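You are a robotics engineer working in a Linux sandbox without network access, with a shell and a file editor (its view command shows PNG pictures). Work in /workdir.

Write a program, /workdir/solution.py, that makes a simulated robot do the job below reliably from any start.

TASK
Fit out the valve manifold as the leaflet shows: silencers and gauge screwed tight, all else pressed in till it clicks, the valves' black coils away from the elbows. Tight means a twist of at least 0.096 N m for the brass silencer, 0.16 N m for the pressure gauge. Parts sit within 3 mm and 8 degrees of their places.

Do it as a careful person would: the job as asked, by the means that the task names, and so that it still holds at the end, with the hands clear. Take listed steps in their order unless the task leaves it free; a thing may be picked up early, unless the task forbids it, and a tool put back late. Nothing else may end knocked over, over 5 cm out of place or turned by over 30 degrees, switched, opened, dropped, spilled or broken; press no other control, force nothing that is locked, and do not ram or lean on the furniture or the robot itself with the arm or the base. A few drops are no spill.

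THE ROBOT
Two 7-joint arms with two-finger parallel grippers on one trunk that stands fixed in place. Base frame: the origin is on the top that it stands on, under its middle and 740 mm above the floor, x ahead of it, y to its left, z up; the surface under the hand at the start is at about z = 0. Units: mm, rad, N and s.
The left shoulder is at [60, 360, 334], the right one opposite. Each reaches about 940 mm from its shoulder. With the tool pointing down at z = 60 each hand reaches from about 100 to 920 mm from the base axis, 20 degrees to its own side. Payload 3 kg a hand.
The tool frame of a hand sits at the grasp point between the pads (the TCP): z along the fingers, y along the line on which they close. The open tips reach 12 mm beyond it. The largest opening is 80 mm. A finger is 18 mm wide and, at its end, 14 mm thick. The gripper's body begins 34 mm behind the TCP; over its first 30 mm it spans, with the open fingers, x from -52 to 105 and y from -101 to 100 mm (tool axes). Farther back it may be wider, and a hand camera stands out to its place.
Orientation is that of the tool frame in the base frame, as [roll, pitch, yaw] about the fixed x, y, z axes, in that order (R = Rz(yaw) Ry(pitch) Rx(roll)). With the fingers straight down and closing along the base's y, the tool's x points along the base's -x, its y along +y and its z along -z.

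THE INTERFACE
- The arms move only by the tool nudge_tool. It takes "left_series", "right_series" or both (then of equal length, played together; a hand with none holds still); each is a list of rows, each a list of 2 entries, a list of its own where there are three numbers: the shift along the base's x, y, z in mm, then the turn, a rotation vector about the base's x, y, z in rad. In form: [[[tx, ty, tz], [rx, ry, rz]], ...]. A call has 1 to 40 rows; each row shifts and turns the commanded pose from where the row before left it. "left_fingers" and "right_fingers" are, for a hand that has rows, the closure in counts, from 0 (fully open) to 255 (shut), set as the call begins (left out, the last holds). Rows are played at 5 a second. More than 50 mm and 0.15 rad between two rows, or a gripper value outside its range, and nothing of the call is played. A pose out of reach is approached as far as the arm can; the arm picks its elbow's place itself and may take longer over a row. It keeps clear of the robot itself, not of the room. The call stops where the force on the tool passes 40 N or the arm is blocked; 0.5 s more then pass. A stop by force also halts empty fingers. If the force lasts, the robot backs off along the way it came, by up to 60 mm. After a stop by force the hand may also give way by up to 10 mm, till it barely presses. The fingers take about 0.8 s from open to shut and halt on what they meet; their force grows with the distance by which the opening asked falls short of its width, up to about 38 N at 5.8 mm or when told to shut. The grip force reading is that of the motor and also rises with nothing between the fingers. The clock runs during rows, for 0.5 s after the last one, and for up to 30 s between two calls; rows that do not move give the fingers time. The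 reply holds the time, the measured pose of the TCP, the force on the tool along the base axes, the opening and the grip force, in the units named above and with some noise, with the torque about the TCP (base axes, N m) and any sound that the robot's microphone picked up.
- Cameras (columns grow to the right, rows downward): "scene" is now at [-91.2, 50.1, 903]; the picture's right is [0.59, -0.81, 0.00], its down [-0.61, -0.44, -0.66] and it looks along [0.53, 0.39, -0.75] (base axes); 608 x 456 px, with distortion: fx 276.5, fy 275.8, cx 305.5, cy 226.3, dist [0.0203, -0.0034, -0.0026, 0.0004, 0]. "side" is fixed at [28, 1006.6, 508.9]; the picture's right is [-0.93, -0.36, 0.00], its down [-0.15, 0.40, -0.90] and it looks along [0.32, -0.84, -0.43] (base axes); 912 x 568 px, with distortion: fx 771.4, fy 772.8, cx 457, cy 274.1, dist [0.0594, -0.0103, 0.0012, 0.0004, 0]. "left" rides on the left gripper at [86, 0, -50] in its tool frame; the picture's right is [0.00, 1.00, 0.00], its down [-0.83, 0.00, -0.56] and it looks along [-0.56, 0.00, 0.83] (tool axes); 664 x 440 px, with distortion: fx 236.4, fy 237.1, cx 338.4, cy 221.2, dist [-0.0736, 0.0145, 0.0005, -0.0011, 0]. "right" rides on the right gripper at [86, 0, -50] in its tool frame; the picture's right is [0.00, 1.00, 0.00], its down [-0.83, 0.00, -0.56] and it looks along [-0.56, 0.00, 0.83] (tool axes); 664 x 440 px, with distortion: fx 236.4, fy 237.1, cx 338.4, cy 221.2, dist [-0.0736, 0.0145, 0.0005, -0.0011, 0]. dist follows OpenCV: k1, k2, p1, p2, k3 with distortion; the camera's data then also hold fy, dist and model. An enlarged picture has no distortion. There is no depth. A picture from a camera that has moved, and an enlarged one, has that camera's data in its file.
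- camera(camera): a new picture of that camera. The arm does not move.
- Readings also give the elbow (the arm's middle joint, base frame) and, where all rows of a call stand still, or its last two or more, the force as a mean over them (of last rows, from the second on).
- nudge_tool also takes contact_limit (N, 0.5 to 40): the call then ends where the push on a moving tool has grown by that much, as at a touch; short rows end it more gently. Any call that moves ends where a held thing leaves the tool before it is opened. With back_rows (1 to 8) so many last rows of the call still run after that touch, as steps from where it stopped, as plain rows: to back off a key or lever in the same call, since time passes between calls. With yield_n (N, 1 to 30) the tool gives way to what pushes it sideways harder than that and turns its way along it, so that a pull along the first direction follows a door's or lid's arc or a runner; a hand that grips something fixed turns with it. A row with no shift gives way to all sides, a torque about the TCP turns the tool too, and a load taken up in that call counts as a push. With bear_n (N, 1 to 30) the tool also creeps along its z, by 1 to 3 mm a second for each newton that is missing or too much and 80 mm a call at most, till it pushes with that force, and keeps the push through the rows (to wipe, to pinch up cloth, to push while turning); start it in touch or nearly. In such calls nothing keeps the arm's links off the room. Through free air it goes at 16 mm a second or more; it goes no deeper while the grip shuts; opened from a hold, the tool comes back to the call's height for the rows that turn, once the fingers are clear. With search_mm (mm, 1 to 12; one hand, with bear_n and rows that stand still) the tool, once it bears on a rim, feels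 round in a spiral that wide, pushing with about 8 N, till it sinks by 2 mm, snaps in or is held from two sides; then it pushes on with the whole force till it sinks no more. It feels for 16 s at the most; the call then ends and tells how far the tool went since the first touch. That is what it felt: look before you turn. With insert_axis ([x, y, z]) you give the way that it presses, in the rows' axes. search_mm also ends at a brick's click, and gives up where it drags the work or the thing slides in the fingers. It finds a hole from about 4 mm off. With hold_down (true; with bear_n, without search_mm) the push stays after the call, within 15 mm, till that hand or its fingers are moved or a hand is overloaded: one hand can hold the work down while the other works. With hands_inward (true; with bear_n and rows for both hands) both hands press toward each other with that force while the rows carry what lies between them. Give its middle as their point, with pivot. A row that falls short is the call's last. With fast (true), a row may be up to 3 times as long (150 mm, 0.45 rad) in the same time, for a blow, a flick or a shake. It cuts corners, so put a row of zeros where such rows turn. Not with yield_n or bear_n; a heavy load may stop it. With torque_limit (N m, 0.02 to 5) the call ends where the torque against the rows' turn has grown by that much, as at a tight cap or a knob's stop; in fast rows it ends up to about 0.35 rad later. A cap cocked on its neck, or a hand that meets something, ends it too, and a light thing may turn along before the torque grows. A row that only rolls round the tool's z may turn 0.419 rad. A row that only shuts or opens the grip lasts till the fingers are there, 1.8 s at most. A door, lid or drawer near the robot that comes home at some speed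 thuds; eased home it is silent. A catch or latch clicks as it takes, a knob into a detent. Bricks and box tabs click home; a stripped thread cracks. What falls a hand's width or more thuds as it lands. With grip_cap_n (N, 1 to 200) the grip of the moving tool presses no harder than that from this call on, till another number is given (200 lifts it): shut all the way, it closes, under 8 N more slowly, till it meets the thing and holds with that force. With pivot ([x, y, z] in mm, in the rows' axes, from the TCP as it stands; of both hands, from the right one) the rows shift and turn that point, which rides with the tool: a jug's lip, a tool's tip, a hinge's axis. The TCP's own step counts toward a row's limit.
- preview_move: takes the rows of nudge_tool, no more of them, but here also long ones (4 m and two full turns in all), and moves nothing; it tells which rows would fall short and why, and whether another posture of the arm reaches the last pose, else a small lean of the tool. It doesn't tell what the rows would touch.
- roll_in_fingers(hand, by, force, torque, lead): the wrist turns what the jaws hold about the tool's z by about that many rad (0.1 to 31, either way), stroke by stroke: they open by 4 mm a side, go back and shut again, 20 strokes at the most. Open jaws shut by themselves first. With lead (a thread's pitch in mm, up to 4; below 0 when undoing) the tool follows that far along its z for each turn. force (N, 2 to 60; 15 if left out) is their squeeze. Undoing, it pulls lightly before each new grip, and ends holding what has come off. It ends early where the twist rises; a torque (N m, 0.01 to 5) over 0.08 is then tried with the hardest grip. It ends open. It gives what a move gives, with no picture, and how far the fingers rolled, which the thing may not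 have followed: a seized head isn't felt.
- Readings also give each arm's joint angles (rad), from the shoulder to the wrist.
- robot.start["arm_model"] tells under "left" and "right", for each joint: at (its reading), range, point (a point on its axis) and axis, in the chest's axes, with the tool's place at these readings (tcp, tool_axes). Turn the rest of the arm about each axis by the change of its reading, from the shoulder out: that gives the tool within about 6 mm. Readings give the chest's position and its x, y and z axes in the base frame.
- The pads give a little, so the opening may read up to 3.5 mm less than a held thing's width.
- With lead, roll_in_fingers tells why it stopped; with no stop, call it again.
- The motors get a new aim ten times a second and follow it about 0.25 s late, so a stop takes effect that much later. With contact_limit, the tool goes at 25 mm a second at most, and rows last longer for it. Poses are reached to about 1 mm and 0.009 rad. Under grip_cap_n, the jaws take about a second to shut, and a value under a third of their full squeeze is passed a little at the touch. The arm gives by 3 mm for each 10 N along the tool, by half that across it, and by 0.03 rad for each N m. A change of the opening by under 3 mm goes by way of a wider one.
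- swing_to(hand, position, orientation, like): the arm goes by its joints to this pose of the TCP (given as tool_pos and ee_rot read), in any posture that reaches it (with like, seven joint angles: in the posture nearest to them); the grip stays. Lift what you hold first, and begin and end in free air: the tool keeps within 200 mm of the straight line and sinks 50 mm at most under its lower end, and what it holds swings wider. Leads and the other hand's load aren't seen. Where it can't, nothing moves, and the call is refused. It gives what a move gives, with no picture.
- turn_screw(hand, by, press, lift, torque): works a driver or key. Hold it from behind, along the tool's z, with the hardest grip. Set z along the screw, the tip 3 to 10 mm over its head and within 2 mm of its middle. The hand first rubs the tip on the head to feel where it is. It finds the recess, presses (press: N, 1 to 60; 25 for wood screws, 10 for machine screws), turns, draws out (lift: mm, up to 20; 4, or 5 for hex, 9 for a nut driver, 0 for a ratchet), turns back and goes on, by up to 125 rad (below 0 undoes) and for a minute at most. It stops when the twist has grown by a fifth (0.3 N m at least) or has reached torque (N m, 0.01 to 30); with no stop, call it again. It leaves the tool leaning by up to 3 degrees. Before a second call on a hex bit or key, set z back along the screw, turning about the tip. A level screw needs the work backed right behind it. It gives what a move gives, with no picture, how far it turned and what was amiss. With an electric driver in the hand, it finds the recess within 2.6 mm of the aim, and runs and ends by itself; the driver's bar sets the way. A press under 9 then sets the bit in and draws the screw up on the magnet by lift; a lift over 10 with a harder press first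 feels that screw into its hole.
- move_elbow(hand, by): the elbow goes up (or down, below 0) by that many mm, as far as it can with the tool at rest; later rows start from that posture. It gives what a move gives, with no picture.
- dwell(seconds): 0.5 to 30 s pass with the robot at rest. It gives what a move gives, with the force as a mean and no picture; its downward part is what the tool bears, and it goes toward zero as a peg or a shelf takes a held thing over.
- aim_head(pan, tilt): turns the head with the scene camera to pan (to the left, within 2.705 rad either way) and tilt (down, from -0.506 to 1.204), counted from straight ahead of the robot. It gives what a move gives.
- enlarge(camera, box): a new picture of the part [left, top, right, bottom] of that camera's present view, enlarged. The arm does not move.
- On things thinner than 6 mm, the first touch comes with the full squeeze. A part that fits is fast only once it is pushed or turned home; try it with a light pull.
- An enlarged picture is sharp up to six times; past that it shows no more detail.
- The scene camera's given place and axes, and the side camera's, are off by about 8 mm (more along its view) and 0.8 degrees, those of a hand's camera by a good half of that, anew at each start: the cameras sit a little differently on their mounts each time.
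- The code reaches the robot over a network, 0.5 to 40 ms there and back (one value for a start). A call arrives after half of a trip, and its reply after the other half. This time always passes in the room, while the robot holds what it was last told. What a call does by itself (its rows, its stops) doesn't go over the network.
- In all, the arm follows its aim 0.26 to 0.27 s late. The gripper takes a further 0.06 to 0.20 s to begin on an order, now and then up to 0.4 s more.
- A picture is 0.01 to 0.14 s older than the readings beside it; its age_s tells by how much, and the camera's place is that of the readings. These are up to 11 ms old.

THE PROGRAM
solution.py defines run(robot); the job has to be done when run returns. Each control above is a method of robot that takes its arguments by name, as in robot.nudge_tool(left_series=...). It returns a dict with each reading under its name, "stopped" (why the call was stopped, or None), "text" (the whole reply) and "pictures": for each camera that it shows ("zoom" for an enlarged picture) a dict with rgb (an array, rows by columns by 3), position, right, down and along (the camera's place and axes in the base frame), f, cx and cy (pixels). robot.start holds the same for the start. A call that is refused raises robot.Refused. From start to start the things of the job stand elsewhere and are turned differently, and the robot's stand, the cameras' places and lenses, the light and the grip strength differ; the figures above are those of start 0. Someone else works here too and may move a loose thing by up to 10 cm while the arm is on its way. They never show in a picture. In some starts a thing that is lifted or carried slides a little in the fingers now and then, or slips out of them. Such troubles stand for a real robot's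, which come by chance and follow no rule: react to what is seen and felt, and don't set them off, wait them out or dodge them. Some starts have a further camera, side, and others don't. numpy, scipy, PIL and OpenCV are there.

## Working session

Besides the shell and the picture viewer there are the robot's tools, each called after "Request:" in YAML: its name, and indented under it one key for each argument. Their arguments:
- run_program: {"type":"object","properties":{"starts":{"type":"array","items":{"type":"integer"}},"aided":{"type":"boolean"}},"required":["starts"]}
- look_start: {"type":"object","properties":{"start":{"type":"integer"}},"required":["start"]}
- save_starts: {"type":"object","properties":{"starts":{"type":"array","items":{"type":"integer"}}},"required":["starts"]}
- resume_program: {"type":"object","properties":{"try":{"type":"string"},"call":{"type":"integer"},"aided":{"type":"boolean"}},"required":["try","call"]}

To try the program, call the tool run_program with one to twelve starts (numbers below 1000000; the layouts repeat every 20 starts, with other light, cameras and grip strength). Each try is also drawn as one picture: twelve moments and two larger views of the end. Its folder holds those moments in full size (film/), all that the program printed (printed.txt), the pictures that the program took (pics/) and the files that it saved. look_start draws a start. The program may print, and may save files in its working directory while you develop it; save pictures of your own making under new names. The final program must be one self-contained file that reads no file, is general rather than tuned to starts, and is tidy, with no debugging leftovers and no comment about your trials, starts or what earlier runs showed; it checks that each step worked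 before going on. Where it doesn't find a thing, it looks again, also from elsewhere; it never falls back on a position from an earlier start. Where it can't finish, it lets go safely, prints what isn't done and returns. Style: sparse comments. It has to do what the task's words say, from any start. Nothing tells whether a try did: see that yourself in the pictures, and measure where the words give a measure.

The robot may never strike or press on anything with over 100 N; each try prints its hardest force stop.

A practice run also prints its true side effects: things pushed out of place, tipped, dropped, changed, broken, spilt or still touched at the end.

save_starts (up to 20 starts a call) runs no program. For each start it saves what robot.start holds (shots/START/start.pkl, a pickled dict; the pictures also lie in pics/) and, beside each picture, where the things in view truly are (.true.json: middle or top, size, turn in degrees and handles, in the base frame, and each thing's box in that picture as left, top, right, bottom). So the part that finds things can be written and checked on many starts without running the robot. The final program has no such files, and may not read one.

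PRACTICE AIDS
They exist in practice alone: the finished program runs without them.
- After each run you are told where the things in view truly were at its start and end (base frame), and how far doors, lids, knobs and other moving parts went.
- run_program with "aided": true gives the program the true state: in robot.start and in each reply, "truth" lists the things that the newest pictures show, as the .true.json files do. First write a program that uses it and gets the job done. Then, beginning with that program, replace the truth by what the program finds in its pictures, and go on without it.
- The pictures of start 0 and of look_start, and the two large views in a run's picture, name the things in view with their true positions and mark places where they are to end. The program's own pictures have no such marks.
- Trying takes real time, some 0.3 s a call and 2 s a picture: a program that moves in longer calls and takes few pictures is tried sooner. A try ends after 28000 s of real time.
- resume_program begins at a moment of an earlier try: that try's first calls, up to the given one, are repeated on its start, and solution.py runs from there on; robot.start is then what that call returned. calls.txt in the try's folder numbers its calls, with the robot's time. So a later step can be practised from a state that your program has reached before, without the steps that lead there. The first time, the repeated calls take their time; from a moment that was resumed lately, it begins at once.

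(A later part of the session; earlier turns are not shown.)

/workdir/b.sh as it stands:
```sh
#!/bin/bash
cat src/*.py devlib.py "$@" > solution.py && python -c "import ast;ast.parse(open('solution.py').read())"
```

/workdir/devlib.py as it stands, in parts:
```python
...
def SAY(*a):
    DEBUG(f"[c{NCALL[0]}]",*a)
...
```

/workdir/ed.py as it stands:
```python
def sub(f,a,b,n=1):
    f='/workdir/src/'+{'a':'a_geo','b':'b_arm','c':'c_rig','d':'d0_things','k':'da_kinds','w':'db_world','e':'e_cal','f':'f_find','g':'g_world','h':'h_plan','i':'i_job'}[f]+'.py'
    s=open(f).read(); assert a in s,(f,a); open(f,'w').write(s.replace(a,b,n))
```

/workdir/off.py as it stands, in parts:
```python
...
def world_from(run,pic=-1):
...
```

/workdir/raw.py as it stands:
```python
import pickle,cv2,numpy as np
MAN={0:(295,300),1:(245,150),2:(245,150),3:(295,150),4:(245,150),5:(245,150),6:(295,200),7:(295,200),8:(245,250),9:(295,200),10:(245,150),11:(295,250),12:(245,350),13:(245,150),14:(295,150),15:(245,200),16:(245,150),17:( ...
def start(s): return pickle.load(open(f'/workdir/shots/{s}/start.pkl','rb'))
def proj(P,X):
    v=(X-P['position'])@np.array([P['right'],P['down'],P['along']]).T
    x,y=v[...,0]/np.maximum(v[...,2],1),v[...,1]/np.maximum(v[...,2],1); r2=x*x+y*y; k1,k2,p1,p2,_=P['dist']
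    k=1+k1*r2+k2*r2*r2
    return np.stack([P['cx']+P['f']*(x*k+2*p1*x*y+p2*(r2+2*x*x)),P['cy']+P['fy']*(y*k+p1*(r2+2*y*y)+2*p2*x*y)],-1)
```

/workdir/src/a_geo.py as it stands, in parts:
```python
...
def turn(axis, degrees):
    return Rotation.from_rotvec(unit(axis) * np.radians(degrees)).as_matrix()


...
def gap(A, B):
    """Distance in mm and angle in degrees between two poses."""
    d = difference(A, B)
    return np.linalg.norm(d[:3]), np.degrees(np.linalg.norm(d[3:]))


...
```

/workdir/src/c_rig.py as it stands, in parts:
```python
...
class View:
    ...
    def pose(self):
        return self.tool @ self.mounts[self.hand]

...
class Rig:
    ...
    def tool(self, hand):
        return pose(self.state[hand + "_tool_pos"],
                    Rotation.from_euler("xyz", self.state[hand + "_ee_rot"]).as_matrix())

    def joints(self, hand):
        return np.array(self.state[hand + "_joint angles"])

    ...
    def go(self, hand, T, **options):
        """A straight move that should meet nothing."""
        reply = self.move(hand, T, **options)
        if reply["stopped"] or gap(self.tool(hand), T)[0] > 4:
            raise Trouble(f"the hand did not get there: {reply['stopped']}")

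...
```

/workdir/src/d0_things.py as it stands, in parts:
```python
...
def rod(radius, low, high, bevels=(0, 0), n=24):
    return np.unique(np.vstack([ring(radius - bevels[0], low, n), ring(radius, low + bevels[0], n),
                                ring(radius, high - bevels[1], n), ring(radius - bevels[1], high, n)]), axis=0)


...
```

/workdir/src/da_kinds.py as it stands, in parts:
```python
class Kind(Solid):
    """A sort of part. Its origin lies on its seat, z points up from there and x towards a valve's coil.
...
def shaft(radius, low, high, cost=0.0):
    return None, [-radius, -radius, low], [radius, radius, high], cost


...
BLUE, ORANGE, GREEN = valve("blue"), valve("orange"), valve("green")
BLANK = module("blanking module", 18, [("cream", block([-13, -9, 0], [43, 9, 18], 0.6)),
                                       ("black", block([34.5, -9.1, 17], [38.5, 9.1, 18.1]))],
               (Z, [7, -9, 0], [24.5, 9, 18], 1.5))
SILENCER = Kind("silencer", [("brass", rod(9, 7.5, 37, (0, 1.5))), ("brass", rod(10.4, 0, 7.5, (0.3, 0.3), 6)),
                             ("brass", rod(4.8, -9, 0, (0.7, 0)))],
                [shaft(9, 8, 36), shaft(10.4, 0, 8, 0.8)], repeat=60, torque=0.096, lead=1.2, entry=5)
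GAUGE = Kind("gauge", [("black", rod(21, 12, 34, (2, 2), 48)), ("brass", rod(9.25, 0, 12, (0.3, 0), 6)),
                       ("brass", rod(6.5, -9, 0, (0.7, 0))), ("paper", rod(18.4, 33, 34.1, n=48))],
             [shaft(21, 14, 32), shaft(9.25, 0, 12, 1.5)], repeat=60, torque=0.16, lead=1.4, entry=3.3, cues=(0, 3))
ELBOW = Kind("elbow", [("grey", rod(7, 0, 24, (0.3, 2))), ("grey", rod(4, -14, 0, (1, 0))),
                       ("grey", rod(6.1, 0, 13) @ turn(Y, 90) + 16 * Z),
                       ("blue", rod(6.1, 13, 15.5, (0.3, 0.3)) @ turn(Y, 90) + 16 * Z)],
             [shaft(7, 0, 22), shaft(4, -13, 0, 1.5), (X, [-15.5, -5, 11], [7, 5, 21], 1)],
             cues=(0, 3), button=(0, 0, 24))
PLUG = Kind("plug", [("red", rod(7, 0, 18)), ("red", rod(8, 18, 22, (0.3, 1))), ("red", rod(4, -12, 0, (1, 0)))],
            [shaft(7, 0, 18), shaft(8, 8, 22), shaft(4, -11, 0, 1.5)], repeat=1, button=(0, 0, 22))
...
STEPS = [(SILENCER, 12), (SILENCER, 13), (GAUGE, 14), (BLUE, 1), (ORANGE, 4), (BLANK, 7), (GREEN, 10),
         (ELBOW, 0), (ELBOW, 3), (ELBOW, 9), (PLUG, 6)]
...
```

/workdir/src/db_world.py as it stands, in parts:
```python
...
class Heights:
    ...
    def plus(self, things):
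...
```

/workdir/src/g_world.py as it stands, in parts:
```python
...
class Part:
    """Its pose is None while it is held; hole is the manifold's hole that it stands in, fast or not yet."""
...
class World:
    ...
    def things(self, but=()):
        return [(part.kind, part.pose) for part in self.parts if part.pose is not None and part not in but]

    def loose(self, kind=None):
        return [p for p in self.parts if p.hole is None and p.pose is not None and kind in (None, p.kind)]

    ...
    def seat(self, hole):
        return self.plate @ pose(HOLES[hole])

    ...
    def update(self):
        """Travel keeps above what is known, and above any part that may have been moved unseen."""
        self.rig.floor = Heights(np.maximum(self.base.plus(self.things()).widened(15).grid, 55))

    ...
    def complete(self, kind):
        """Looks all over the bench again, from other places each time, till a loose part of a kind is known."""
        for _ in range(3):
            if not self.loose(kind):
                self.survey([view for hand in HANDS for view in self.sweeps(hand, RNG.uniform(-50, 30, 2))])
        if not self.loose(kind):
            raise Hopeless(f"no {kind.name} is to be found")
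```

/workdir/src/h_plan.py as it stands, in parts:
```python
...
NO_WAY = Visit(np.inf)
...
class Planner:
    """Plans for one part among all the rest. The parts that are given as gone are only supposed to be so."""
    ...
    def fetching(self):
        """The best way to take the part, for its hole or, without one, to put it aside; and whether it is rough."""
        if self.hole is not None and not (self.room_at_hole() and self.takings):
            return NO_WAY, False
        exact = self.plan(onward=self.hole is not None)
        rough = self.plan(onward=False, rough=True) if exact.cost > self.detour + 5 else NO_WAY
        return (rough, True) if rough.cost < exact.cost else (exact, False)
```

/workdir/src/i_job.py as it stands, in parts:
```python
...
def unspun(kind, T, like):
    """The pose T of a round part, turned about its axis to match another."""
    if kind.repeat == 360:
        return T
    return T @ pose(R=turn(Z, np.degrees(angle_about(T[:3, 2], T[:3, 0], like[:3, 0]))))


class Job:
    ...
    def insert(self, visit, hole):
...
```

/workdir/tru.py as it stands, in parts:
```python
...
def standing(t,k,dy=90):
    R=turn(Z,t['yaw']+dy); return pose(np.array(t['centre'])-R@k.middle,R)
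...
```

View /workdir/v/a.png

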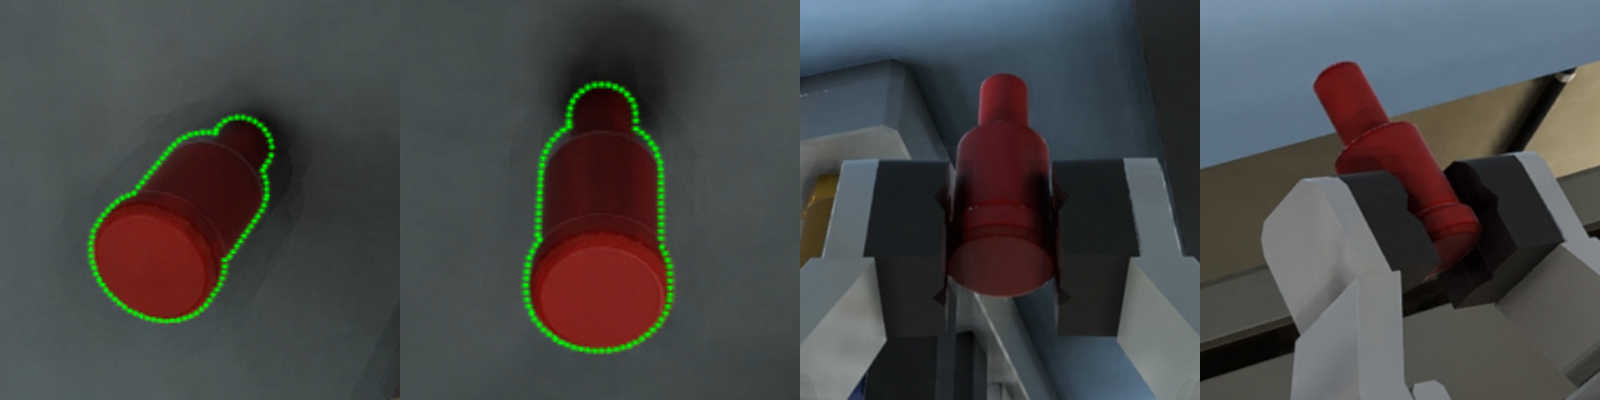

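```bash
cd /workdir && cp -r src /tmp/src_029 && cat > /tmp/e.py <<'E'
import sys; sys.path.insert(0,'/workdir')
from ed import sub
sub('k','''PLUG = Kind("plug", [("red", rod(7, 0, 18)), ("red", rod(8, 18, 22, (0.3, 1))), ("red", rod(4, -12, 0, (1, 0)))],
            [shaft(7, 0, 18), shaft(8, 8, 22), shaft(4, -11, 0, 1.5)], repeat=1, button=(0, 0, 22))''',
'''PLUG = Kind("plug", [("red", rod(7, 0, 16)), ("red", rod(8, 16, 20, (0.3, 1))), ("red", rod(4, -14, 0, (1, 0)))],
            [shaft(7, 0, 16), shaft(8, 6, 20), shaft(4, -13, 0, 1.5)], repeat=1, button=(0, 0, 20))''')
sub('f','''    axes, spun = tool[:3, :3], kind.repeat == 60
    guesses = [expected @ pose(R=turn(Z, yaw)) for yaw in ((0, 20, 40) if spun else (0,))]
''','''    axes, spins = tool[:3, :3], {1: [0], 60: [0, 20, 40], 360: [0, 8, -8]}
    guesses = [expected @ pose(R=turn(Z, yaw)) for yaw in spins[kind.repeat]]
''')
sub('h','''            costs = (extra + 2.5 * np.maximum(1 - span / 15, 0) + 0.12 * off[0] + 0.08 * off[1]
''','''            askew = kind.repeat == 360 and np.abs(R[:, 1]).max() < 0.999
            costs = (extra + 0.4 * askew + 2.5 * np.maximum(1 - span / 15, 0) + 0.12 * off[0] + 0.08 * off[1]
''')
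sub('h','''    """Plans for one part among all the rest. The parts that are given as gone are only supposed to be so."""

    def __init__(self, world, part, hole=None, gone=()):
        self.world, self.rig, self.part, self.kind, self.hole = world, world.rig, part, part.kind, hole
        self.heights = world.base.plus(world.things([part, *gone]))
''','''    """Plans for one part among all the rest; some parts may be supposed to be gone, and some steps to be done."""

    def __init__(self, world, part, hole=None, gone=(), done=()):
        self.world, self.rig, self.part, self.kind, self.hole = world, world.rig, part, part.kind, hole
        self.heights = world.base.plus(world.things([part, *gone]) + [(kind, world.seat(k)) for kind, k in done])
''')
sub('i','''        world.complete(kind)
        visit, rough, part = min(''','''        world.complete(kind)
        if self.forestall(hole):
            return
        visit, rough, part = min(''')
sub('i','''    def pick(self, part, visit, rough, aside=False):''','''    def forestall(self, hole):
        """Takes away a part that would be hemmed in once this hole and the next are filled; whether there was one."""
        world = self.world
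        for part in world.loose():
            earlier = list(itertools.takewhile(lambda step: step[0] is not part.kind, STEPS))
            near = np.linalg.norm(part.pose[:3, 3] - world.seat(hole)[:3, 3]) < 110
            if near and any(k == hole for _, k in earlier):
                gone = [other for kind, _ in earlier for other in world.loose(kind)]
                later = Planner(world, part, gone=gone, done=earlier)
                cost = later.fetching()[0].cost
                visit, rough = Planner(world, part).fetching() if cost > later.detour + 6 else (NO_WAY, False)
                SAY(" ahead", part.kind.name, cost, visit.cost)  # DEV
                if visit.cost + 2.5 < cost:
                    self.pick(part, visit, rough, aside=True)
                    return True
        return False

    def pick(self, part, visit, rough, aside=False):''')
sub('i','''        starts = [seat @ pose(up * Z, turn(Z, yaw)) for up in (0, 3, 6) for yaw in (0, 20, -20)]

        def faults(T):
            return np.greater([T[2, 3] - seat[2, 3], gap(seat, unspun(kind, T, seat))[1]], [2, 6])
''','''        starts = [seat @ pose(up * Z, turn(Z, yaw)) for up in (0, 3, 6) for yaw in (0, 10, -10, 25, -25)]

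        def faults(T):
            return np.greater([T[2, 3] - seat[2, 3], gap(seat, unspun(kind, T, seat))[1]], [2, 6.5])
''')
sub('i','stiffness=(20, 20, 0.3, 10, 10, 0.3)','stiffness=(1.5, 1.5, 0.3, 5, 5, 0.1)')
sub('c','''                if not retries:
                    raise
''','''                if not retries and np.abs(self.joints(hand) - q).max() < 0.3:
                    return self.go(hand, T, speed=10)
                if not retries:
                    raise
''')
E
python3 /tmp/e.py && ./b.sh && cat mock.py | head -120
```

```text
from plan0 import *
import plan0, load
g=load.__dict__
class Mock:
    Refused=KeyboardInterrupt
    def __init__(s,rig): s.rig=rig; s.start=rig.robot.start; s.st=dict(s.start); s.cmd={h:rig.tool(h) for h in HANDS}; s.want=None
    def put(s,h,T,q): s.st.update({h+'_joint angles':q,h+'_tool_pos':T[:3,3],h+'_ee_rot':Rotation.from_matrix(T[:3,:3]).as_euler('xyz')}); s.cmd[h]=T
    def rep(s,**k): return {**s.st,'stopped':None,**k}
    def swing_to(s,hand,position,orientation,like): s.put(hand,pose(position,Rotation.from_euler('xyz',orientation).as_matrix()),np.array(like)); return s.rep()
    def nudge_tool(s,**k):
        h='left' if 'left_series' in k else 'right'; T=s.cmd[h]; q=np.array(s.st[h+'_joint angles']); extra={}
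        rows=k[h+'_series']
        if k.get('bear_n',0)>15: extra['heard']='snap'
        for r in rows:
            T=stepped(T,np.ravel(r)*1.); q1=s.rig.arms[h].follow(T[None],q[None])[0]
            if np.isnan(q1[0]): DEBUG('OUT OF REACH',h,T[:3,3],q)
            else: q=q1
        s.put(h,T,q)
        if h+'_fingers' in k:
            o=80*(1-k[h+'_fingers']/255); s.st[h+'_opening']=o if o>1 else s.want or 0
        return s.rep(**extra)
    def roll_in_fingers(s,**k): return s.rep(stopped='rose to the torque')
    def enlarge(s,camera,box): return {'pictures':{'zoom':s.start['pictures'][camera]}}
g['keep']=lambda *a,**k:None; World.sight=lambda *a,**k:None; g['mark']=lambda k,T,*a,**o:(T,1.5-T[2,3]/1e3-abs(T[1,0])/10); g['fit_held']=lambda k,T,*a:(T,1.5)
def insp(w,p): w.close_view(p,[]); return True
World.inspect=insp; World.begin=lambda w:None; g['save']=lambda:None; g['NOTE']=lambda *a:None
od=Job.descend
def de(j,v): j.rig.robot.want=v.grip.width-1; od(j,v)
Job.descend=de
FAILS=[]
oroute=Rig.route
def route(r,h,goal,direct):
    t=time.time()
    try: return oroute(r,h,goal,direct)
    except Trouble:
        FAILS.append((h,goal,dict(r.state),dict(r.loads),r.floor.grid.astype(np.float16))); pickle.dump(FAILS[:6],open(f'/tmp/fails{s}.pkl','wb')); DEBUG('NOROUTE',h,r.joints(h),goal,r.joints(OTHER[h]),time.time()-t); raise
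Rig.route=route
for s in map(int,sys.argv[1:] if __name__=='__main__' else []):
    w=world_of(s); j=Job(w.rig.robot); j.rig=w.rig; j.world=w; w.rig.robot=Mock(w.rig); out=[]; t0=time.time()
    g['DEBUG']=lambda *a:open(f'/tmp/mock{s}.txt','a').write(' '.join(map(str,a))+'\n'); DEBUG=g['DEBUG']; open(f'/tmp/mock{s}.txt','w')
    for h in HANDS: w.rig.robot.put(h,w.rig.arms[h].tcp(w.rig.PARKED[h])[0],w.rig.PARKED[h]); w.rig.aims[h]=w.rig.robot.cmd[h]
    w.rig.state=w.rig.robot.rep()
    def say(*a):
        DEBUG(*a)
        if a[0]=='pick': out.append('\n  '[:0]+a[1].split()[0][:3]+a[2][0]+'R'*a[7]+'A'*a[8])
        if a[0] in('pass','put','fasten'): out.append(a[0])
        if a[0]=='TROUBLE': out.append(f'!{a[1]}!')
    g['SAY']=say; g['print']=lambda *a:None
    try: j.work()
    except Hopeless as e: out=out[:40]+[str(e)]
    j.finish(); sys.stdout.write(f"{s} {time.time()-t0:.0f}s {' '.join(out)} {j.undone()}\n"); sys.stdout.flush()
```

```bash
cd /workdir && (timeout 560 python3 mock.py 16 > /tmp/m16.txt 2>&1 & timeout 560 python3 mock.py 14 > /tmp/m14.txt 2>&1; wait); cat /tmp/m16.txt /tmp/m14.txt | cut -c1-600; grep -h "ahead" /tmp/mock16.txt /tmp/mock14.txt
```

```text
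Traceback (most recent call last):
  File "/workdir/mock.py", line 39, in <module>
    w=world_of(s); j=Job(w.rig.robot); j.rig=w.rig; j.world=w; w.rig.robot=Mock(w.rig); out=[]; t0=time.time()
  File "/workdir/plan0.py", line 6, in world_of
    rig=Rig(Fake(s)); w=World(rig); m,w.plate=pickle.load(open(f'runs/018_start{s}/cal.pkl','rb')); w.site=w.plate[:3,3]*[1,1,0]
                                                          ~~~~^^^^^^^^^^^^^^^^^^^^^^^^^^^^^^^^^^^
FileNotFoundError: [Errno 2] No such file or directory: 'runs/018_start16/cal.pkl'
Traceback (most recent call last):
  File "/workdir/mock.py", line 39, in <module>
    w=world_of(s); j=Job(w.rig.robot); j.rig=w.rig; j.world=w; w.rig.robot=Mock(w.rig); out=[]; t0=time.time()
  File "/workdir/plan0.py", line 6, in world_of
    rig=Rig(Fake(s)); w=World(rig); m,w.plate=pickle.load(open(f'runs/018_start{s}/cal.pkl','rb')); w.site=w.plate[:3,3]*[1,1,0]
                                                          ~~~~^^^^^^^^^^^^^^^^^^^^^^^^^^^^^^^^^^^
FileNotFoundError: [Errno 2] No such file or directory: 'runs/018_start14/cal.pkl'grep: /tmp/mock16.txt: No such file or directory
grep: /tmp/mock14.txt: No such file or directory
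```

```bash
cd /workdir && cat plan0.py | head -30; cat tru.py; ls runs | tr '\n' ' '
```

```text
from tru import *
class Fake:
    Refused=Exception
    def __init__(s,n): s.start=pickle.load(open(f'shots/{n%20}/start.pkl','rb'))
def world_of(s):
    rig=Rig(Fake(s)); w=World(rig); m,w.plate=pickle.load(open(f'runs/018_start{s}/cal.pkl','rb')); w.site=w.plate[:3,3]*[1,1,0]
    K={k.name:k for k in KINDS}; w.parts=[Part(K[n],T) for n,T in pickle.load(open(f'near{s}.pkl','rb'))]
    fx=pickle.load(open(f'found{s}.pkl','rb'))[1]
    w.fixed=[(MANIFOLD,w.plate)]+[(x,pose(w.site)) for x in WORKPLACE]+list(zip([PRINTED]*2+[HOLDER]*2,fx))
    C,B=pickle.load(open(f'clut{s}.pkl','rb')); w.bare=Heights(B)
    w.assume(Heights(np.maximum(Heights().plus(w.fixed+[(UNSURVEYED[0],pose(w.site))]).grid,C)))
    return w
if __name__=='__main__':
  for s in map(int,sys.argv[1:]):
    w=world_of(s); print('==',s,end=' ')
    for kind,hole in STEPS:
        t0=time.time(); plans=[]
        for p in w.loose(kind):
            P=Planner(w,p,hole); plans.append((*P.fetching(),P))
        v,rough,P=min(plans,key=lambda x:x[0].cost); o=f"{kind.name[:3]} {v.cost:.1f}"
        if v.hand:
            o+=f"{v.hand[0]} w{v.grip.width:.0f}+{v.opening-v.grip.width:.0f} t{tilt_of(v.path[-1]):.0f}"
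            if rough: o+=f" ROUGH {P.putting(v.hand,v.grip,P.part.pose[2,:3]).cost:.1f}"
            else:
              a=P.seating(v.hand,v.grip); b=P.passing(v.hand,v.grip) if a.cost>6 else NO_WAY
              if min(a.cost,b.cost)>11: o+=f" PUT {P.putting(v.hand,v.grip,top_side(kind,v.grip)).cost:.1f}"
              elif b.cost<a.cost: o+=f" PASS w{b.grip.width:.0f} z{v.grip.pose[2,3]:.0f}/{b.grip.pose[2,3]:.0f} m{P.meeting(v.hand,v.grip,b.grip)[0].cost:.1f}"
        elif not P.room_at_hole(): o+=" HOLE"
        print(o+f" ({time.time()-t0:.0f}s)",end='; ',flush=True)
        P.part.pose=w.seat(hole); P.part.hole=hole; w.update()
from load import *
from raw import MAN
NAMES={'blue valve':BLUE,'orange valve':ORANGE,'green valve':GREEN,'blanking module':BLANK,'brass silencer':SILENCER,'pressure gauge':GAUGE,'elbow connector':ELBOW,'stop plug':PLUG}
def standing(t,k,dy=90):
    R=turn(Z,t['yaw']+dy); return pose(np.array(t['centre'])-R@k.middle,R)
def data(s):
    d=glob.glob(f'runs/01[89]_start{s}')[0]
    m,plate=pickle.load(open(d+'/cal.pkl','rb')); V=from_log(d,m); tr={}
    for v in V:
        for t in v.truth or []:
            if 'centre' in t: tr[t['name'],tuple(t['centre'])]=t
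    return V,plate,list(tr.values())
def report(k,T,mark,tr):
    c=apply(T,k.middle[None])[0]; ts=[t for t in tr if NAMES.get(t['name']) is k]
    t=min(ts,key=lambda t:np.linalg.norm(t['centre']-c)) if ts else None
    if t is None or np.linalg.norm(t['centre']-c)>25:
        u=min(tr,key=lambda t:np.linalg.norm(t['centre']-c))
        return f"[F:{u['name'].split()[-1][:4] if np.linalg.norm(u['centre']-c)<35 else c.round()} {mark:.2f}]"
    tilt=np.degrees(np.arccos(np.clip(T[2,2],-1,1))); yaw=np.degrees(np.arctan2(T[1,0],T[0,0]))
    dy=(yaw-t['yaw']-90+180)%360-180 if k.repeat==360 and t['tilt']<10 else 0
    return f"[{mark:.2f} d{np.linalg.norm(t['centre']-c):.1f}"+(f" t{tilt:.0f}/{t['tilt']}" if tilt>3 or t['tilt'] else "")+(f" y{dy:.0f}]" if abs(dy)>2 else "]")
002_start0 003_start0 004_start0 005_start0 006_start2 007_start1 007_start3 008_start0 008_start12 008_start13 008_start14 008_start2 008_start5 008_start8 008_start9 009_start1 010_start1 011_start1 011_start2 012_start6 013_start10 014_start10 015_start4 016_start12 017_start27 018_start20 018_start21 018_start22 018_start25 018_start28 018_start29 018_start32 018_start33 018_start34 018_start37 019_start10 019_start11 019_start2 019_start6 020_start10 020_start11 020_start2 021_start10 021_start11 021_start2 022_start10 022_start11 022_start16 023_start10 023_start11 024_start10 024_start11 024_start15 024_start2 025_start19 026_start11 027_start12 028_start40 028_start41 028_start43 028_start44 028_start45 028_start46 028_start47 029_start48 029_start49 029_start53 029_start54 029_start55 029_start56 029_start57 
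```

```bash
cd /workdir && python3 - <<'E'
s=open('mock.py').read()
s=s.replace("FAILS=[]","""FAILS=[]
def world_of(s,wo=world_of):
    if s!=56: return wo(s)
    from off import world_from
    w,V=world_from('029_start56'); w.known=w.base
    L=[(BLUE,262,352,27,-34),(ORANGE,307,418,27,-106),(GREEN,529,421,27,79),(BLANK,332,96,15,-20),(ELBOW,315,217,19,67),(ELBOW,453,-35,19,-107),(ELBOW,154,139,19,-98),(PLUG,189,309,17,-92),(SILENCER,320,-17,23,29),(SILENCER,493,-104,23,-159),(GAUGE,352,-75,22,-108)]
    w.parts=[Part(k,standing({'centre':c,'yaw':y},k)) for k,*c,y in L]; w.update(); return w""")
open('mock.py','w').write(s)
E
(timeout 570 python3 mock.py 56 > /tmp/m16.txt 2>&1 & timeout 570 python3 mock.py 34 > /tmp/m14.txt 2>&1; wait); cat /tmp/m16.txt /tmp/m14.txt | cut -c1-600; grep -h "ahead" /tmp/mock56.txt /tmp/mock34.txt
```

```text
56 214s plurA put silr silr gaur blur orar blar grel elbr elbr elbr plur []
34 193s silr silr gaur blurR put blulR put blul pass orar blal grer elbr elbr elbrR put elbl pass plur []
 ahead blue valve 11.3377112943386 inf
 ahead elbow 16.02943110316416 inf
 ahead plug inf 12.79012932215854
 ahead blue valve 11.3377112943386 inf
 ahead elbow 16.02943110316416 inf
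 ahead blue valve 11.3377112943386 inf
 ahead elbow 16.02943110316416 inf
 ahead blanking module 11.401597792328113 inf
 ahead elbow 16.02943110316416 inf
 ahead elbow 16.02943110316416 inf
 ahead elbow 11.682847520452244 inf
 ahead elbow 16.02943110316416 inf
 ahead elbow 11.682847520452244 inf
 ahead elbow 11.682847520452244 inf
 ahead green valve 11.520797071638194 inf
 ahead plug 11.36647175705823 inf
 ahead green valve 11.520797071638194 inf
 ahead plug 11.36647175705823 inf
 ahead elbow 15.018213731110436 inf
 ahead elbow 11.596475566480773 inf
 ahead elbow 11.051809463249242 inf
 ahead green valve 11.520797071638194 inf
 ahead plug 11.36647175705823 inf
 ahead green valve 11.520797071638194 inf
 ahead plug 11.36647175705823 inf
 ahead green valve 11.520797071638194 inf
 ahead plug 11.36647175705823 inf
 ahead plug 11.36647175705823 inf
 ahead elbow 15.018213731110436 inf
 ahead elbow 15.018213731110436 inf
```

```bash
cd /workdir && ./b.sh
```

```text
(no output)
```

Request:
run_program:
  starts: [76,58,59,61,50,52,42]

```text
start 76: the program ran to its end; ended at 1446 s after 550 calls; force stops 0; side effects: none; picture: runs/030_start76/film.png
truly, at the start (base frame, mm): blue valve middle [262.0, 353.0, 27.0], turned -34.0 degrees; orange valve middle [306.0, 418.0, 27.0], turned -106.0 degrees; green valve middle [529.0, 421.0, 27.0], turned 79.0 degrees; blanking module middle [332.0, 96.0, 15.0], turned -20.0 degrees; elbow connector middle [315.0, 218.0, 19.0], turned 67.0 degrees; elbow connector middle [453.0, -35.0, 19.0], turned -107.0 degrees; elbow connector middle [154.0, 139.0, 19.0], turned -98.0 degrees; stop plug middle [189.0, 309.0, 17.0], turned -92.0 degrees; brass silencer middle [320.0, -17.0, 23.0], turned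 29.0 degrees; brass silencer middle [493.0, -104.0, 23.0], turned -159.0 degrees; pressure gauge middle [352.0, -75.0, 22.0], turned -108.0 degrees; leaflet middle [574.0, 150.0, 133.0], turned -90.0 degrees; third main switch middle [570.0, 543.0, 8.0], turned to 90.0 degrees (shut 0.0, open 90.0); fitting holder middle [405.0, 25.0, 10.0], turned -90.0 degrees; valve holder middle [405.0, 275.0, 10.0], turned -90.0 degrees; output flange middle [410.0, -170.0, 7.0], turned -90.0 degrees
truly, at the end (base frame, mm): blue valve middle [264.0, 213.0, 41.0], turned -90.0 degrees; orange valve middle [264.0, 177.0, 41.0], turned -90.0 degrees; green valve middle [264.0, 105.0, 41.0], turned -90.0 degrees; blanking module middle [264.0, 141.0, 29.0], turned -90.0 degrees; elbow connector middle [213.0, 105.0, 31.0], turned -89.0 degrees; elbow connector middle [213.0, 213.0, 31.0], turned -90.0 degrees; elbow connector middle [213.0, 177.0, 31.0], turned -90.0 degrees; stop plug middle [216.0, 141.0, 29.0], turned 90.0 degrees; brass silencer middle [276.0, 259.0, 41.0], turned 133.0 degrees; brass silencer middle [224.0, 259.0, 41.0], turned -43.0 degrees; pressure gauge middle [250.0, 47.0, 39.0], turned -8.0 degrees
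truly, parts that move: third main switch turns from 0 (shut) to 90 (open) degrees: 90 at the start, 90 to 90 on the way, 90 at the end
The manifold is fitted out.

start 58: the program ran to its end; ended at 1456 s after 548 calls; force stops 0; side effects: none; picture: runs/030_start58/film.png
truly, at the start (base frame, mm): blue valve middle [272.0, 380.0, 27.0], turned 147.0 degrees; orange valve middle [316.0, 305.0, 27.0], turned 174.0 degrees; green valve middle [496.0, 412.0, 27.0], turned 27.0 degrees; blanking module middle [405.0, 197.0, 23.0], turned -90.0 degrees; elbow connector middle [414.0, -82.0, 19.0], turned 169.0 degrees; elbow connector middle [324.0, 171.0, 7.0], turned 53.0 degrees; elbow connector middle [321.0, -82.0, 19.0], turned -46.0 degrees; stop plug middle [506.0, -112.0, 17.0], turned 38.0 degrees; brass silencer middle [391.0, -155.0, 23.0], turned 19.0 degrees; brass silencer middle [314.0, 154.0, 23.0], turned -179.0 degrees; pressure gauge middle [347.0, 55.0, 22.0], turned -33.0 degrees; third main switch middle [571.0, 542.0, 8.0], turned to 90.0 degrees (shut 0.0, open 90.0); valve holder middle [405.0, 275.0, 10.0], turned -90.0 degrees; output flange middle [431.0, -179.0, 7.0], turned -86.0 degrees; leaflet middle [574.0, 150.0, 133.0], turned -90.0 degrees; pin carrier middle [405.0, -265.0, 29.0], turned -75.0 degrees
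truly, at the end (base frame, mm): blue valve middle [264.0, 212.0, 41.0], turned -90.0 degrees; orange valve middle [264.0, 177.0, 41.0], turned -90.0 degrees; green valve middle [264.0, 105.0, 41.0], turned -90.0 degrees; blanking module middle [264.0, 141.0, 29.0], turned -90.0 degrees; elbow connector middle [213.0, 177.0, 31.0], turned -89.0 degrees; elbow connector middle [213.0, 105.0, 31.0], turned -90.0 degrees; elbow connector middle [213.0, 213.0, 31.0], turned -93.0 degrees; stop plug middle [216.0, 141.0, 29.0], turned -52.0 degrees; brass silencer middle [276.0, 259.0, 41.0], turned -25.0 degrees; brass silencer middle [224.0, 259.0, 41.0], turned 129.0 degrees; pressure gauge middle [250.0, 47.0, 39.0], turned -67.0 degrees
truly, parts that move: third main switch turns from 0 (shut) to 90 (open) degrees: 90 at the start, 90 to 90 on the way, 90 at the end
The manifold is fitted out.

start 59: the program ran to its end; ended at 1653 s after 603 calls; force stops 0; side effects: none; picture: runs/030_start59/film.png
truly, at the start (base frame, mm): blue valve middle [408.0, 343.0, 35.0], turned -95.0 degrees; orange valve middle [376.0, 531.0, 27.0], turned 38.0 degrees; green valve middle [265.0, 441.0, 27.0], turned -71.0 degrees; blanking module middle [403.0, 292.0, 23.0], turned -95.0 degrees; elbow connector middle [328.0, 302.0, 19.0], turned 171.0 degrees; elbow connector middle [453.0, 57.0, 19.0], turned -93.0 degrees; elbow connector middle [358.0, 230.0, 19.0], turned 148.0 degrees; stop plug middle [349.0, -26.0, 17.0], turned -166.0 degrees; brass silencer middle [469.0, -34.0, 23.0], turned -176.0 degrees; brass silencer middle [314.0, 206.0, 23.0], turned 99.0 degrees; pressure gauge middle [337.0, 32.0, 22.0], turned 2.0 degrees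; leaflet middle [574.0, 250.0, 133.0], turned -90.0 degrees; fitting holder middle [405.0, 125.0, 10.0], turned -90.0 degrees; output flange middle [410.0, -70.0, 7.0], turned -90.0 degrees; valve holder middle [410.0, 369.0, 10.0], turned -95.0 degrees; third main switch middle [571.0, 642.0, 8.0], turned to 90.0 degrees (shut 0.0, open 90.0)
truly, at the end (base frame, mm): blue valve middle [264.0, 312.0, 41.0], turned -90.0 degrees; orange valve middle [264.0, 277.0, 41.0], turned -90.0 degrees; green valve middle [264.0, 205.0, 41.0], turned -90.0 degrees; blanking module middle [264.0, 241.0, 29.0], turned -90.0 degrees; elbow connector middle [213.0, 205.0, 31.0], turned -88.0 degrees; elbow connector middle [213.0, 277.0, 31.0], turned -92.0 degrees; elbow connector middle [213.0, 313.0, 31.0], turned -90.0 degrees; stop plug middle [216.0, 241.0, 29.0], turned 166.0 degrees; brass silencer middle [224.0, 359.0, 41.0], turned -88.0 degrees; brass silencer middle [276.0, 359.0, 41.0], turned -44.0 degrees; pressure gauge middle [250.0, 147.0, 39.0], turned 132.0 degrees
truly, parts that move: third main switch turns from 0 (shut) to 90 (open) degrees: 90 at the start, 90 to 90 on the way, 90 at the end
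The manifold is fitted out.

start 61: the program ran to its end; ended at 1899 s after 795 calls; force stops 0; side effects: none; picture: runs/030_start61/film.png
truly, at the start (base frame, mm): blue valve middle [257.0, 374.0, 27.0], turned -43.0 degrees; orange valve middle [540.0, 420.0, 27.0], turned 130.0 degrees; green valve middle [386.0, 424.0, 27.0], turned 64.0 degrees; blanking module middle [328.0, 218.0, 15.0], turned -75.0 degrees; elbow connector middle [331.0, 161.0, 19.0], turned 71.0 degrees; elbow connector middle [459.0, -50.0, 7.0], turned 32.0 degrees; elbow connector middle [316.0, 324.0, 19.0], turned 1.0 degrees; stop plug middle [341.0, 20.0, 17.0], turned 20.0 degrees; brass silencer middle [473.0, -118.0, 23.0], turned -9.0 degrees; brass silencer middle [338.0, 100.0, 23.0], turned 23.0 degrees; pressure gauge middle [350.0, -69.0, 22.0], turned -105.0 degrees; leaflet middle [574.0, 150.0, 133.0], turned -90.0 degrees; third main switch middle [571.0, 542.0, 8.0], turned to 90.0 degrees (shut 0.0, open 90.0); valve holder middle [405.0, 275.0, 10.0], turned -90.0 degrees; fitting holder middle [405.0, 25.0, 10.0], turned -90.0 degrees; output flange middle [410.0, -170.0, 7.0], turned -90.0 degrees
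truly, at the end (base frame, mm): blue valve middle [264.0, 212.0, 41.0], turned -90.0 degrees; orange valve middle [264.0, 177.0, 41.0], turned -90.0 degrees; green valve middle [264.0, 105.0, 41.0], turned -90.0 degrees; blanking module middle [264.0, 141.0, 29.0], turned -90.0 degrees; elbow connector middle [213.0, 213.0, 31.0], turned -90.0 degrees; elbow connector middle [213.0, 177.0, 31.0], turned -95.0 degrees; elbow connector middle [213.0, 105.0, 31.0], turned -87.0 degrees; stop plug middle [216.0, 141.0, 29.0], turned 109.0 degrees; brass silencer middle [276.0, 259.0, 41.0], turned -73.0 degrees; brass silencer middle [224.0, 259.0, 41.0], turned 48.0 degrees; pressure gauge middle [250.0, 47.0, 39.0], turned -167.0 degrees
truly, parts that move: third main switch turns from 0 (shut) to 90 (open) degrees: 90 at the start, 90 to 90 on the way, 90 at the end
The manifold is fitted out.

start 50: the program ran to its end; ended at 1687 s after 685 calls; force stops 0; side effects: none; picture: runs/030_start50/film.png
truly, at the start (base frame, mm): blue valve middle [326.0, 217.0, 27.0], turned 23.0 degrees; orange valve middle [205.0, 349.0, 27.0], turned 127.0 degrees; green valve middle [319.0, 313.0, 27.0], turned -124.0 degrees; blanking module middle [301.0, 385.0, 15.0], turned 49.0 degrees; elbow connector middle [518.0, -75.0, 19.0], turned 113.0 degrees; elbow connector middle [295.0, -80.0, 19.0], turned 53.0 degrees; elbow connector middle [329.0, 95.0, 19.0], turned 103.0 degrees; stop plug middle [483.0, -149.0, 17.0], turned 118.0 degrees; brass silencer middle [306.0, 2.0, 23.0], turned 60.0 degrees; brass silencer middle [346.0, 25.0, 23.0], turned 174.0 degrees; pressure gauge middle [404.0, -63.0, 33.0], turned -89.0 degrees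; leaflet middle [572.0, 174.0, 133.0], turned -89.0 degrees; valve holder middle [405.0, 275.0, 10.0], turned -90.0 degrees; output flange middle [410.0, -170.0, 7.0], turned -90.0 degrees; leaflet middle [574.0, -390.0, 133.0], turned -90.0 degrees; pin carrier middle [405.0, -265.0, 29.0], turned -75.0 degrees
truly, at the end (base frame, mm): blue valve middle [264.0, 213.0, 41.0], turned -90.0 degrees; orange valve middle [264.0, 177.0, 41.0], turned -90.0 degrees; green valve middle [264.0, 105.0, 41.0], turned -90.0 degrees; blanking module middle [264.0, 141.0, 29.0], turned -90.0 degrees; elbow connector middle [213.0, 105.0, 31.0], turned -90.0 degrees; elbow connector middle [213.0, 213.0, 31.0], turned -91.0 degrees; elbow connector middle [213.0, 177.0, 32.0], turned -82.0 degrees; stop plug middle [216.0, 141.0, 29.0], turned -3.0 degrees; brass silencer middle [276.0, 259.0, 41.0], turned 65.0 degrees; brass silencer middle [224.0, 259.0, 41.0], turned -91.0 degrees; pressure gauge middle [250.0, 47.0, 39.0], turned -126.0 degrees
truly, parts that move: third main switch turns from 0 (shut) to 90 (open) degrees: 90 at the start, 90 to 90 on the way, 90 at the end
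The manifold is fitted out.

start 52: the program ran to its end; ended at 2581 s after 1043 calls; force stops 1, the hardest at 40 N; side effects: none; picture: runs/030_start52/film.png
truly, at the start (base frame, mm): blue valve middle [330.0, 434.0, 27.0], turned -107.0 degrees; orange valve middle [434.0, 631.0, 27.0], turned -158.0 degrees; green valve middle [196.0, 587.0, 27.0], turned -103.0 degrees; blanking module middle [404.0, 501.0, 23.0], turned -91.0 degrees; elbow connector middle [267.0, 174.0, 19.0], turned 13.0 degrees; elbow connector middle [321.0, 300.0, 19.0], turned -149.0 degrees; elbow connector middle [461.0, 293.0, 7.0], turned 146.0 degrees; stop plug middle [440.0, 349.0, 12.0], turned -15.0 degrees; brass silencer middle [355.0, 83.0, 23.0], turned 93.0 degrees; brass silencer middle [321.0, 175.0, 23.0], turned -85.0 degrees; pressure gauge middle [412.0, 102.0, 22.0], turned 71.0 degrees; output flange middle [410.0, 30.0, 7.0], turned -90.0 degrees; leaflet middle [574.0, 350.0, 133.0], turned -90.0 degrees; valve holder middle [405.0, 475.0, 10.0], turned -90.0 degrees; pin carrier middle [405.0, -65.0, 29.0], turned -75.0 degrees; leaflet middle [574.0, -190.0, 133.0], turned -90.0 degrees
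truly, at the end (base frame, mm): blue valve middle [264.0, 413.0, 41.0], turned -90.0 degrees; orange valve middle [265.0, 377.0, 43.0], turned -90.0 degrees; green valve middle [264.0, 305.0, 42.0], turned -90.0 degrees; blanking module middle [264.0, 341.0, 29.0], turned -90.0 degrees; elbow connector middle [290.0, 121.0, 19.0], turned 0.0 degrees; elbow connector middle [488.0, 80.0, 19.0], turned 90.0 degrees; elbow connector middle [221.0, 98.0, 7.0], turned -89.0 degrees; stop plug middle [440.0, 349.0, 12.0], turned -15.0 degrees; brass silencer middle [224.0, 459.0, 41.0], turned -60.0 degrees; brass silencer middle [276.0, 459.0, 41.0], turned 121.0 degrees; pressure gauge middle [250.0, 247.0, 39.0], turned 139.0 degrees
truly, parts that move: third main switch turns from 0 (shut) to 90 (open) degrees: 90 at the start, 90 to 90 on the way, 90 at the end
Giving up: the elbow could not be fitted.
Not fitted: elbow, elbow, elbow, plug

start 42: the program ran to its end; ended at 1915 s after 756 calls; force stops 0; side effects: none; picture: runs/030_start42/film.png
truly, at the start (base frame, mm): blue valve middle [373.0, 436.0, 27.0], turned 48.0 degrees; orange valve middle [308.0, 374.0, 27.0], turned -4.0 degrees; green valve middle [405.0, 301.0, 35.0], turned -90.0 degrees; blanking module middle [328.0, 169.0, 15.0], turned -105.0 degrees; elbow connector middle [291.0, -123.0, 19.0], turned 56.0 degrees; elbow connector middle [498.0, -115.0, 19.0], turned -13.0 degrees; elbow connector middle [337.0, 257.0, 7.0], turned 43.0 degrees; stop plug middle [317.0, 105.0, 7.0], turned -83.0 degrees; brass silencer middle [409.0, -122.0, 23.0], turned -94.0 degrees; brass silencer middle [346.0, -50.0, 9.0], turned 122.0 degrees; pressure gauge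 middle [313.0, 4.0, 21.0], turned -59.0 degrees; leaflet middle [571.0, 190.0, 133.0], turned -92.0 degrees; output flange middle [410.0, -170.0, 7.0], turned -90.0 degrees; fitting holder middle [410.0, 34.0, 10.0], turned -90.0 degrees; third main switch middle [570.0, 543.0, 8.0], turned to 90.0 degrees (shut 0.0, open 90.0); leaflet middle [574.0, -390.0, 133.0], turned -90.0 degrees
truly, at the end (base frame, mm): blue valve middle [264.0, 212.0, 41.0], turned -90.0 degrees; orange valve middle [264.0, 177.0, 41.0], turned -90.0 degrees; green valve middle [264.0, 105.0, 41.0], turned -90.0 degrees; blanking module middle [264.0, 141.0, 29.0], turned -90.0 degrees; elbow connector middle [213.0, 177.0, 31.0], turned -90.0 degrees; elbow connector middle [213.0, 212.0, 31.0], turned -89.0 degrees; elbow connector middle [213.0, 105.0, 31.0], turned -91.0 degrees; stop plug middle [216.0, 141.0, 29.0], turned -71.0 degrees; brass silencer middle [224.0, 259.0, 41.0], turned -29.0 degrees; brass silencer middle [276.0, 259.0, 41.0], turned 159.0 degrees; pressure gauge middle [250.0, 47.0, 39.0], turned -63.0 degrees
truly, parts that move: third main switch turns from 0 (shut) to 90 (open) degrees: 90 at the start, 90 to 90 on the way, 90 at the end
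The manifold is fitted out.
```

```bash
cd /workdir && cp solution.py /tmp/sol_030.py && sed -i 's/\[:240\]/[:700]/' story.py; python3 story.py 030_start52 030_start50 030_start61 030_start76 030_start42 030_start58 030_start59 2>&1 | cut -c1-330
```

```text
== 030_start52
 c169 blue t0 l12 w18 ASIDE hover0.76 put 
 c271 blue t1 r3 w56 (inf/inf) put 
 c301 blue t2 r3 w56 (inf/inf) put 
 c361 oran t1 l11 w18 hover0.85 (inf/inf) put 
 c430 blan t1 l4 w56 (4/inf) !the hand did not get there: None! (8/inf) !the hand did not get there: None! put 
 c494 blan t1 l5 w56 (3/inf) (3/inf) in2.0 s7.7 click J[bla m0.93 h4.21 F] J[bla m1.13 h4.54 F] fasten p p J[bla m0.95 h-0.36 loose] fasten p p 
 c598 elbo t0 r11 w14 (inf/inf) put 
 c630 elbo t0 r13 w14 (inf/inf) put 
 c661 elbo t0 r17 w14 (inf/inf) put 
 c690 elbo t0 l17 w14 (inf/inf) put 
 c724 elbo t68 r18 w28 ROUGH put !the part is not seen clearly in the fi! !the part is not seen clearly in the fi! !the part is not seen clearly in the fi! put 
 c775 elbo t70 r17 w14 (inf/inf) put 
 c805 elbo t0 r23 w14 (inf/inf) put 
 c838 elbo t68 r23 w14 (inf/inf) put 
 c868 elbo t0 r24 w14 (inf/inf) put 
 c898 elbo t0 r29 w14 (inf/inf) put 
 c929 elbo t0 r29 w14 (inf/inf) put 
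 c959 elbo t68 r30 w14 (inf/inf) put put 
 c997 elbo t1 r35 w14 (inf/inf) put
== 030_start50
 c179 gaug t2 l1 w42 !the part has slipped out of the finger! 
 c207 gaug t57 l10 w42 (5/inf) in3.0 p J[gau m1.11 h4.70 F loose] J[gau m1.21 h5.24 F loose] fasten 
 c253 blue t1 r2 w18 !the part has slipped out of the finger! 
 c278 blue t90 l9 w56 (inf/3) pass (0/inf) (0/inf) in1.0 s6.8 click 
 c336 oran t1 l14 w18 (inf/inf) put 
 c518 elbo t1 r3 w14 (3/inf) !no free way for the arm! (7/inf) !no free way for the arm! put 
 c568 elbo t0 l4 w14 (3/inf) in1.1 s8.7 click J[elb m1.54 h-0.21 F] 
== 030_start61
 c151 sile t0 r0 w18 !the fingers met something! 
 c200 gaug t1 r0 w42 hover-0.85 
 c222 gaug t90 l6 w42 (inf/5) pass (0/inf) in3.3 p 
 c316 oran t1 l16 w26 ROUGH put 
 c383 blan t1 r12 w18 (inf/inf) put 
 c528 elbo t1 r2 w14 (1/inf) !stopped (right hand): the held thing l! 
 c569 elbo t69 l17 w28 ROUGH put !stopped (left hand): the held thing le! 
 c642 elbo t106 r17 w28 ROUGH put 
 c672 elbo t91 l7 w8 (inf/3) pass (1/inf) in4.8 click 
== 030_start76
 c118 plug t1 r13 w16 ASIDE put 
== 030_start42
 c154 sile t92 l13 w18 (inf/inf) put 
 c185 sile t90 l5 w18 (inf/5) pass (0/inf) in4.6 p 
 c236 gaug t90 l7 w18 (inf/3) pass (0/inf) in4.0 p 
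 c288 blue t1 r16 w60 ROUGH put 
 c376 blan t180 l5 w18 (inf/4) pass (0/inf) (0/inf) in1.4 s1.5 s1.7 !the part did not go into its hole! (4/inf) in3.9 s7.2 click 
 c559 elbo t88 r16 w26 ROUGH put 
 c589 elbo t90 l7 w8 (inf/3) pass (0/inf) in5.1 click 
 c645 plug t87 r16 w16 ROUGH hover0.51 
 c654 plug t86 r17 w16 ROUGH hover0.00 put put 
 c694 plug t86 l10 w8 (inf/5) pass (2/inf) in2.7 s9.8 click
== 030_start58
 c414 elbo t90 r19 w40 ROUGH !the part is not seen clearly in the fi! !the part is not seen clearly in the fi! !the part is not seen clearly in the fi! put 
 c453 elbo t90 l7 w8 (inf/4) pass (1/inf) in5.6 click 
== 030_start59
 c123 sile t1 r1 w18 !the part has slipped out of the finger! 
 c280 oran t0 l12 w18 (inf/inf) put 
 c436 elbo t1 r12 w14 (inf/inf) put 
 c496 elbo t0 r13 w22 (inf/inf) put put 
```

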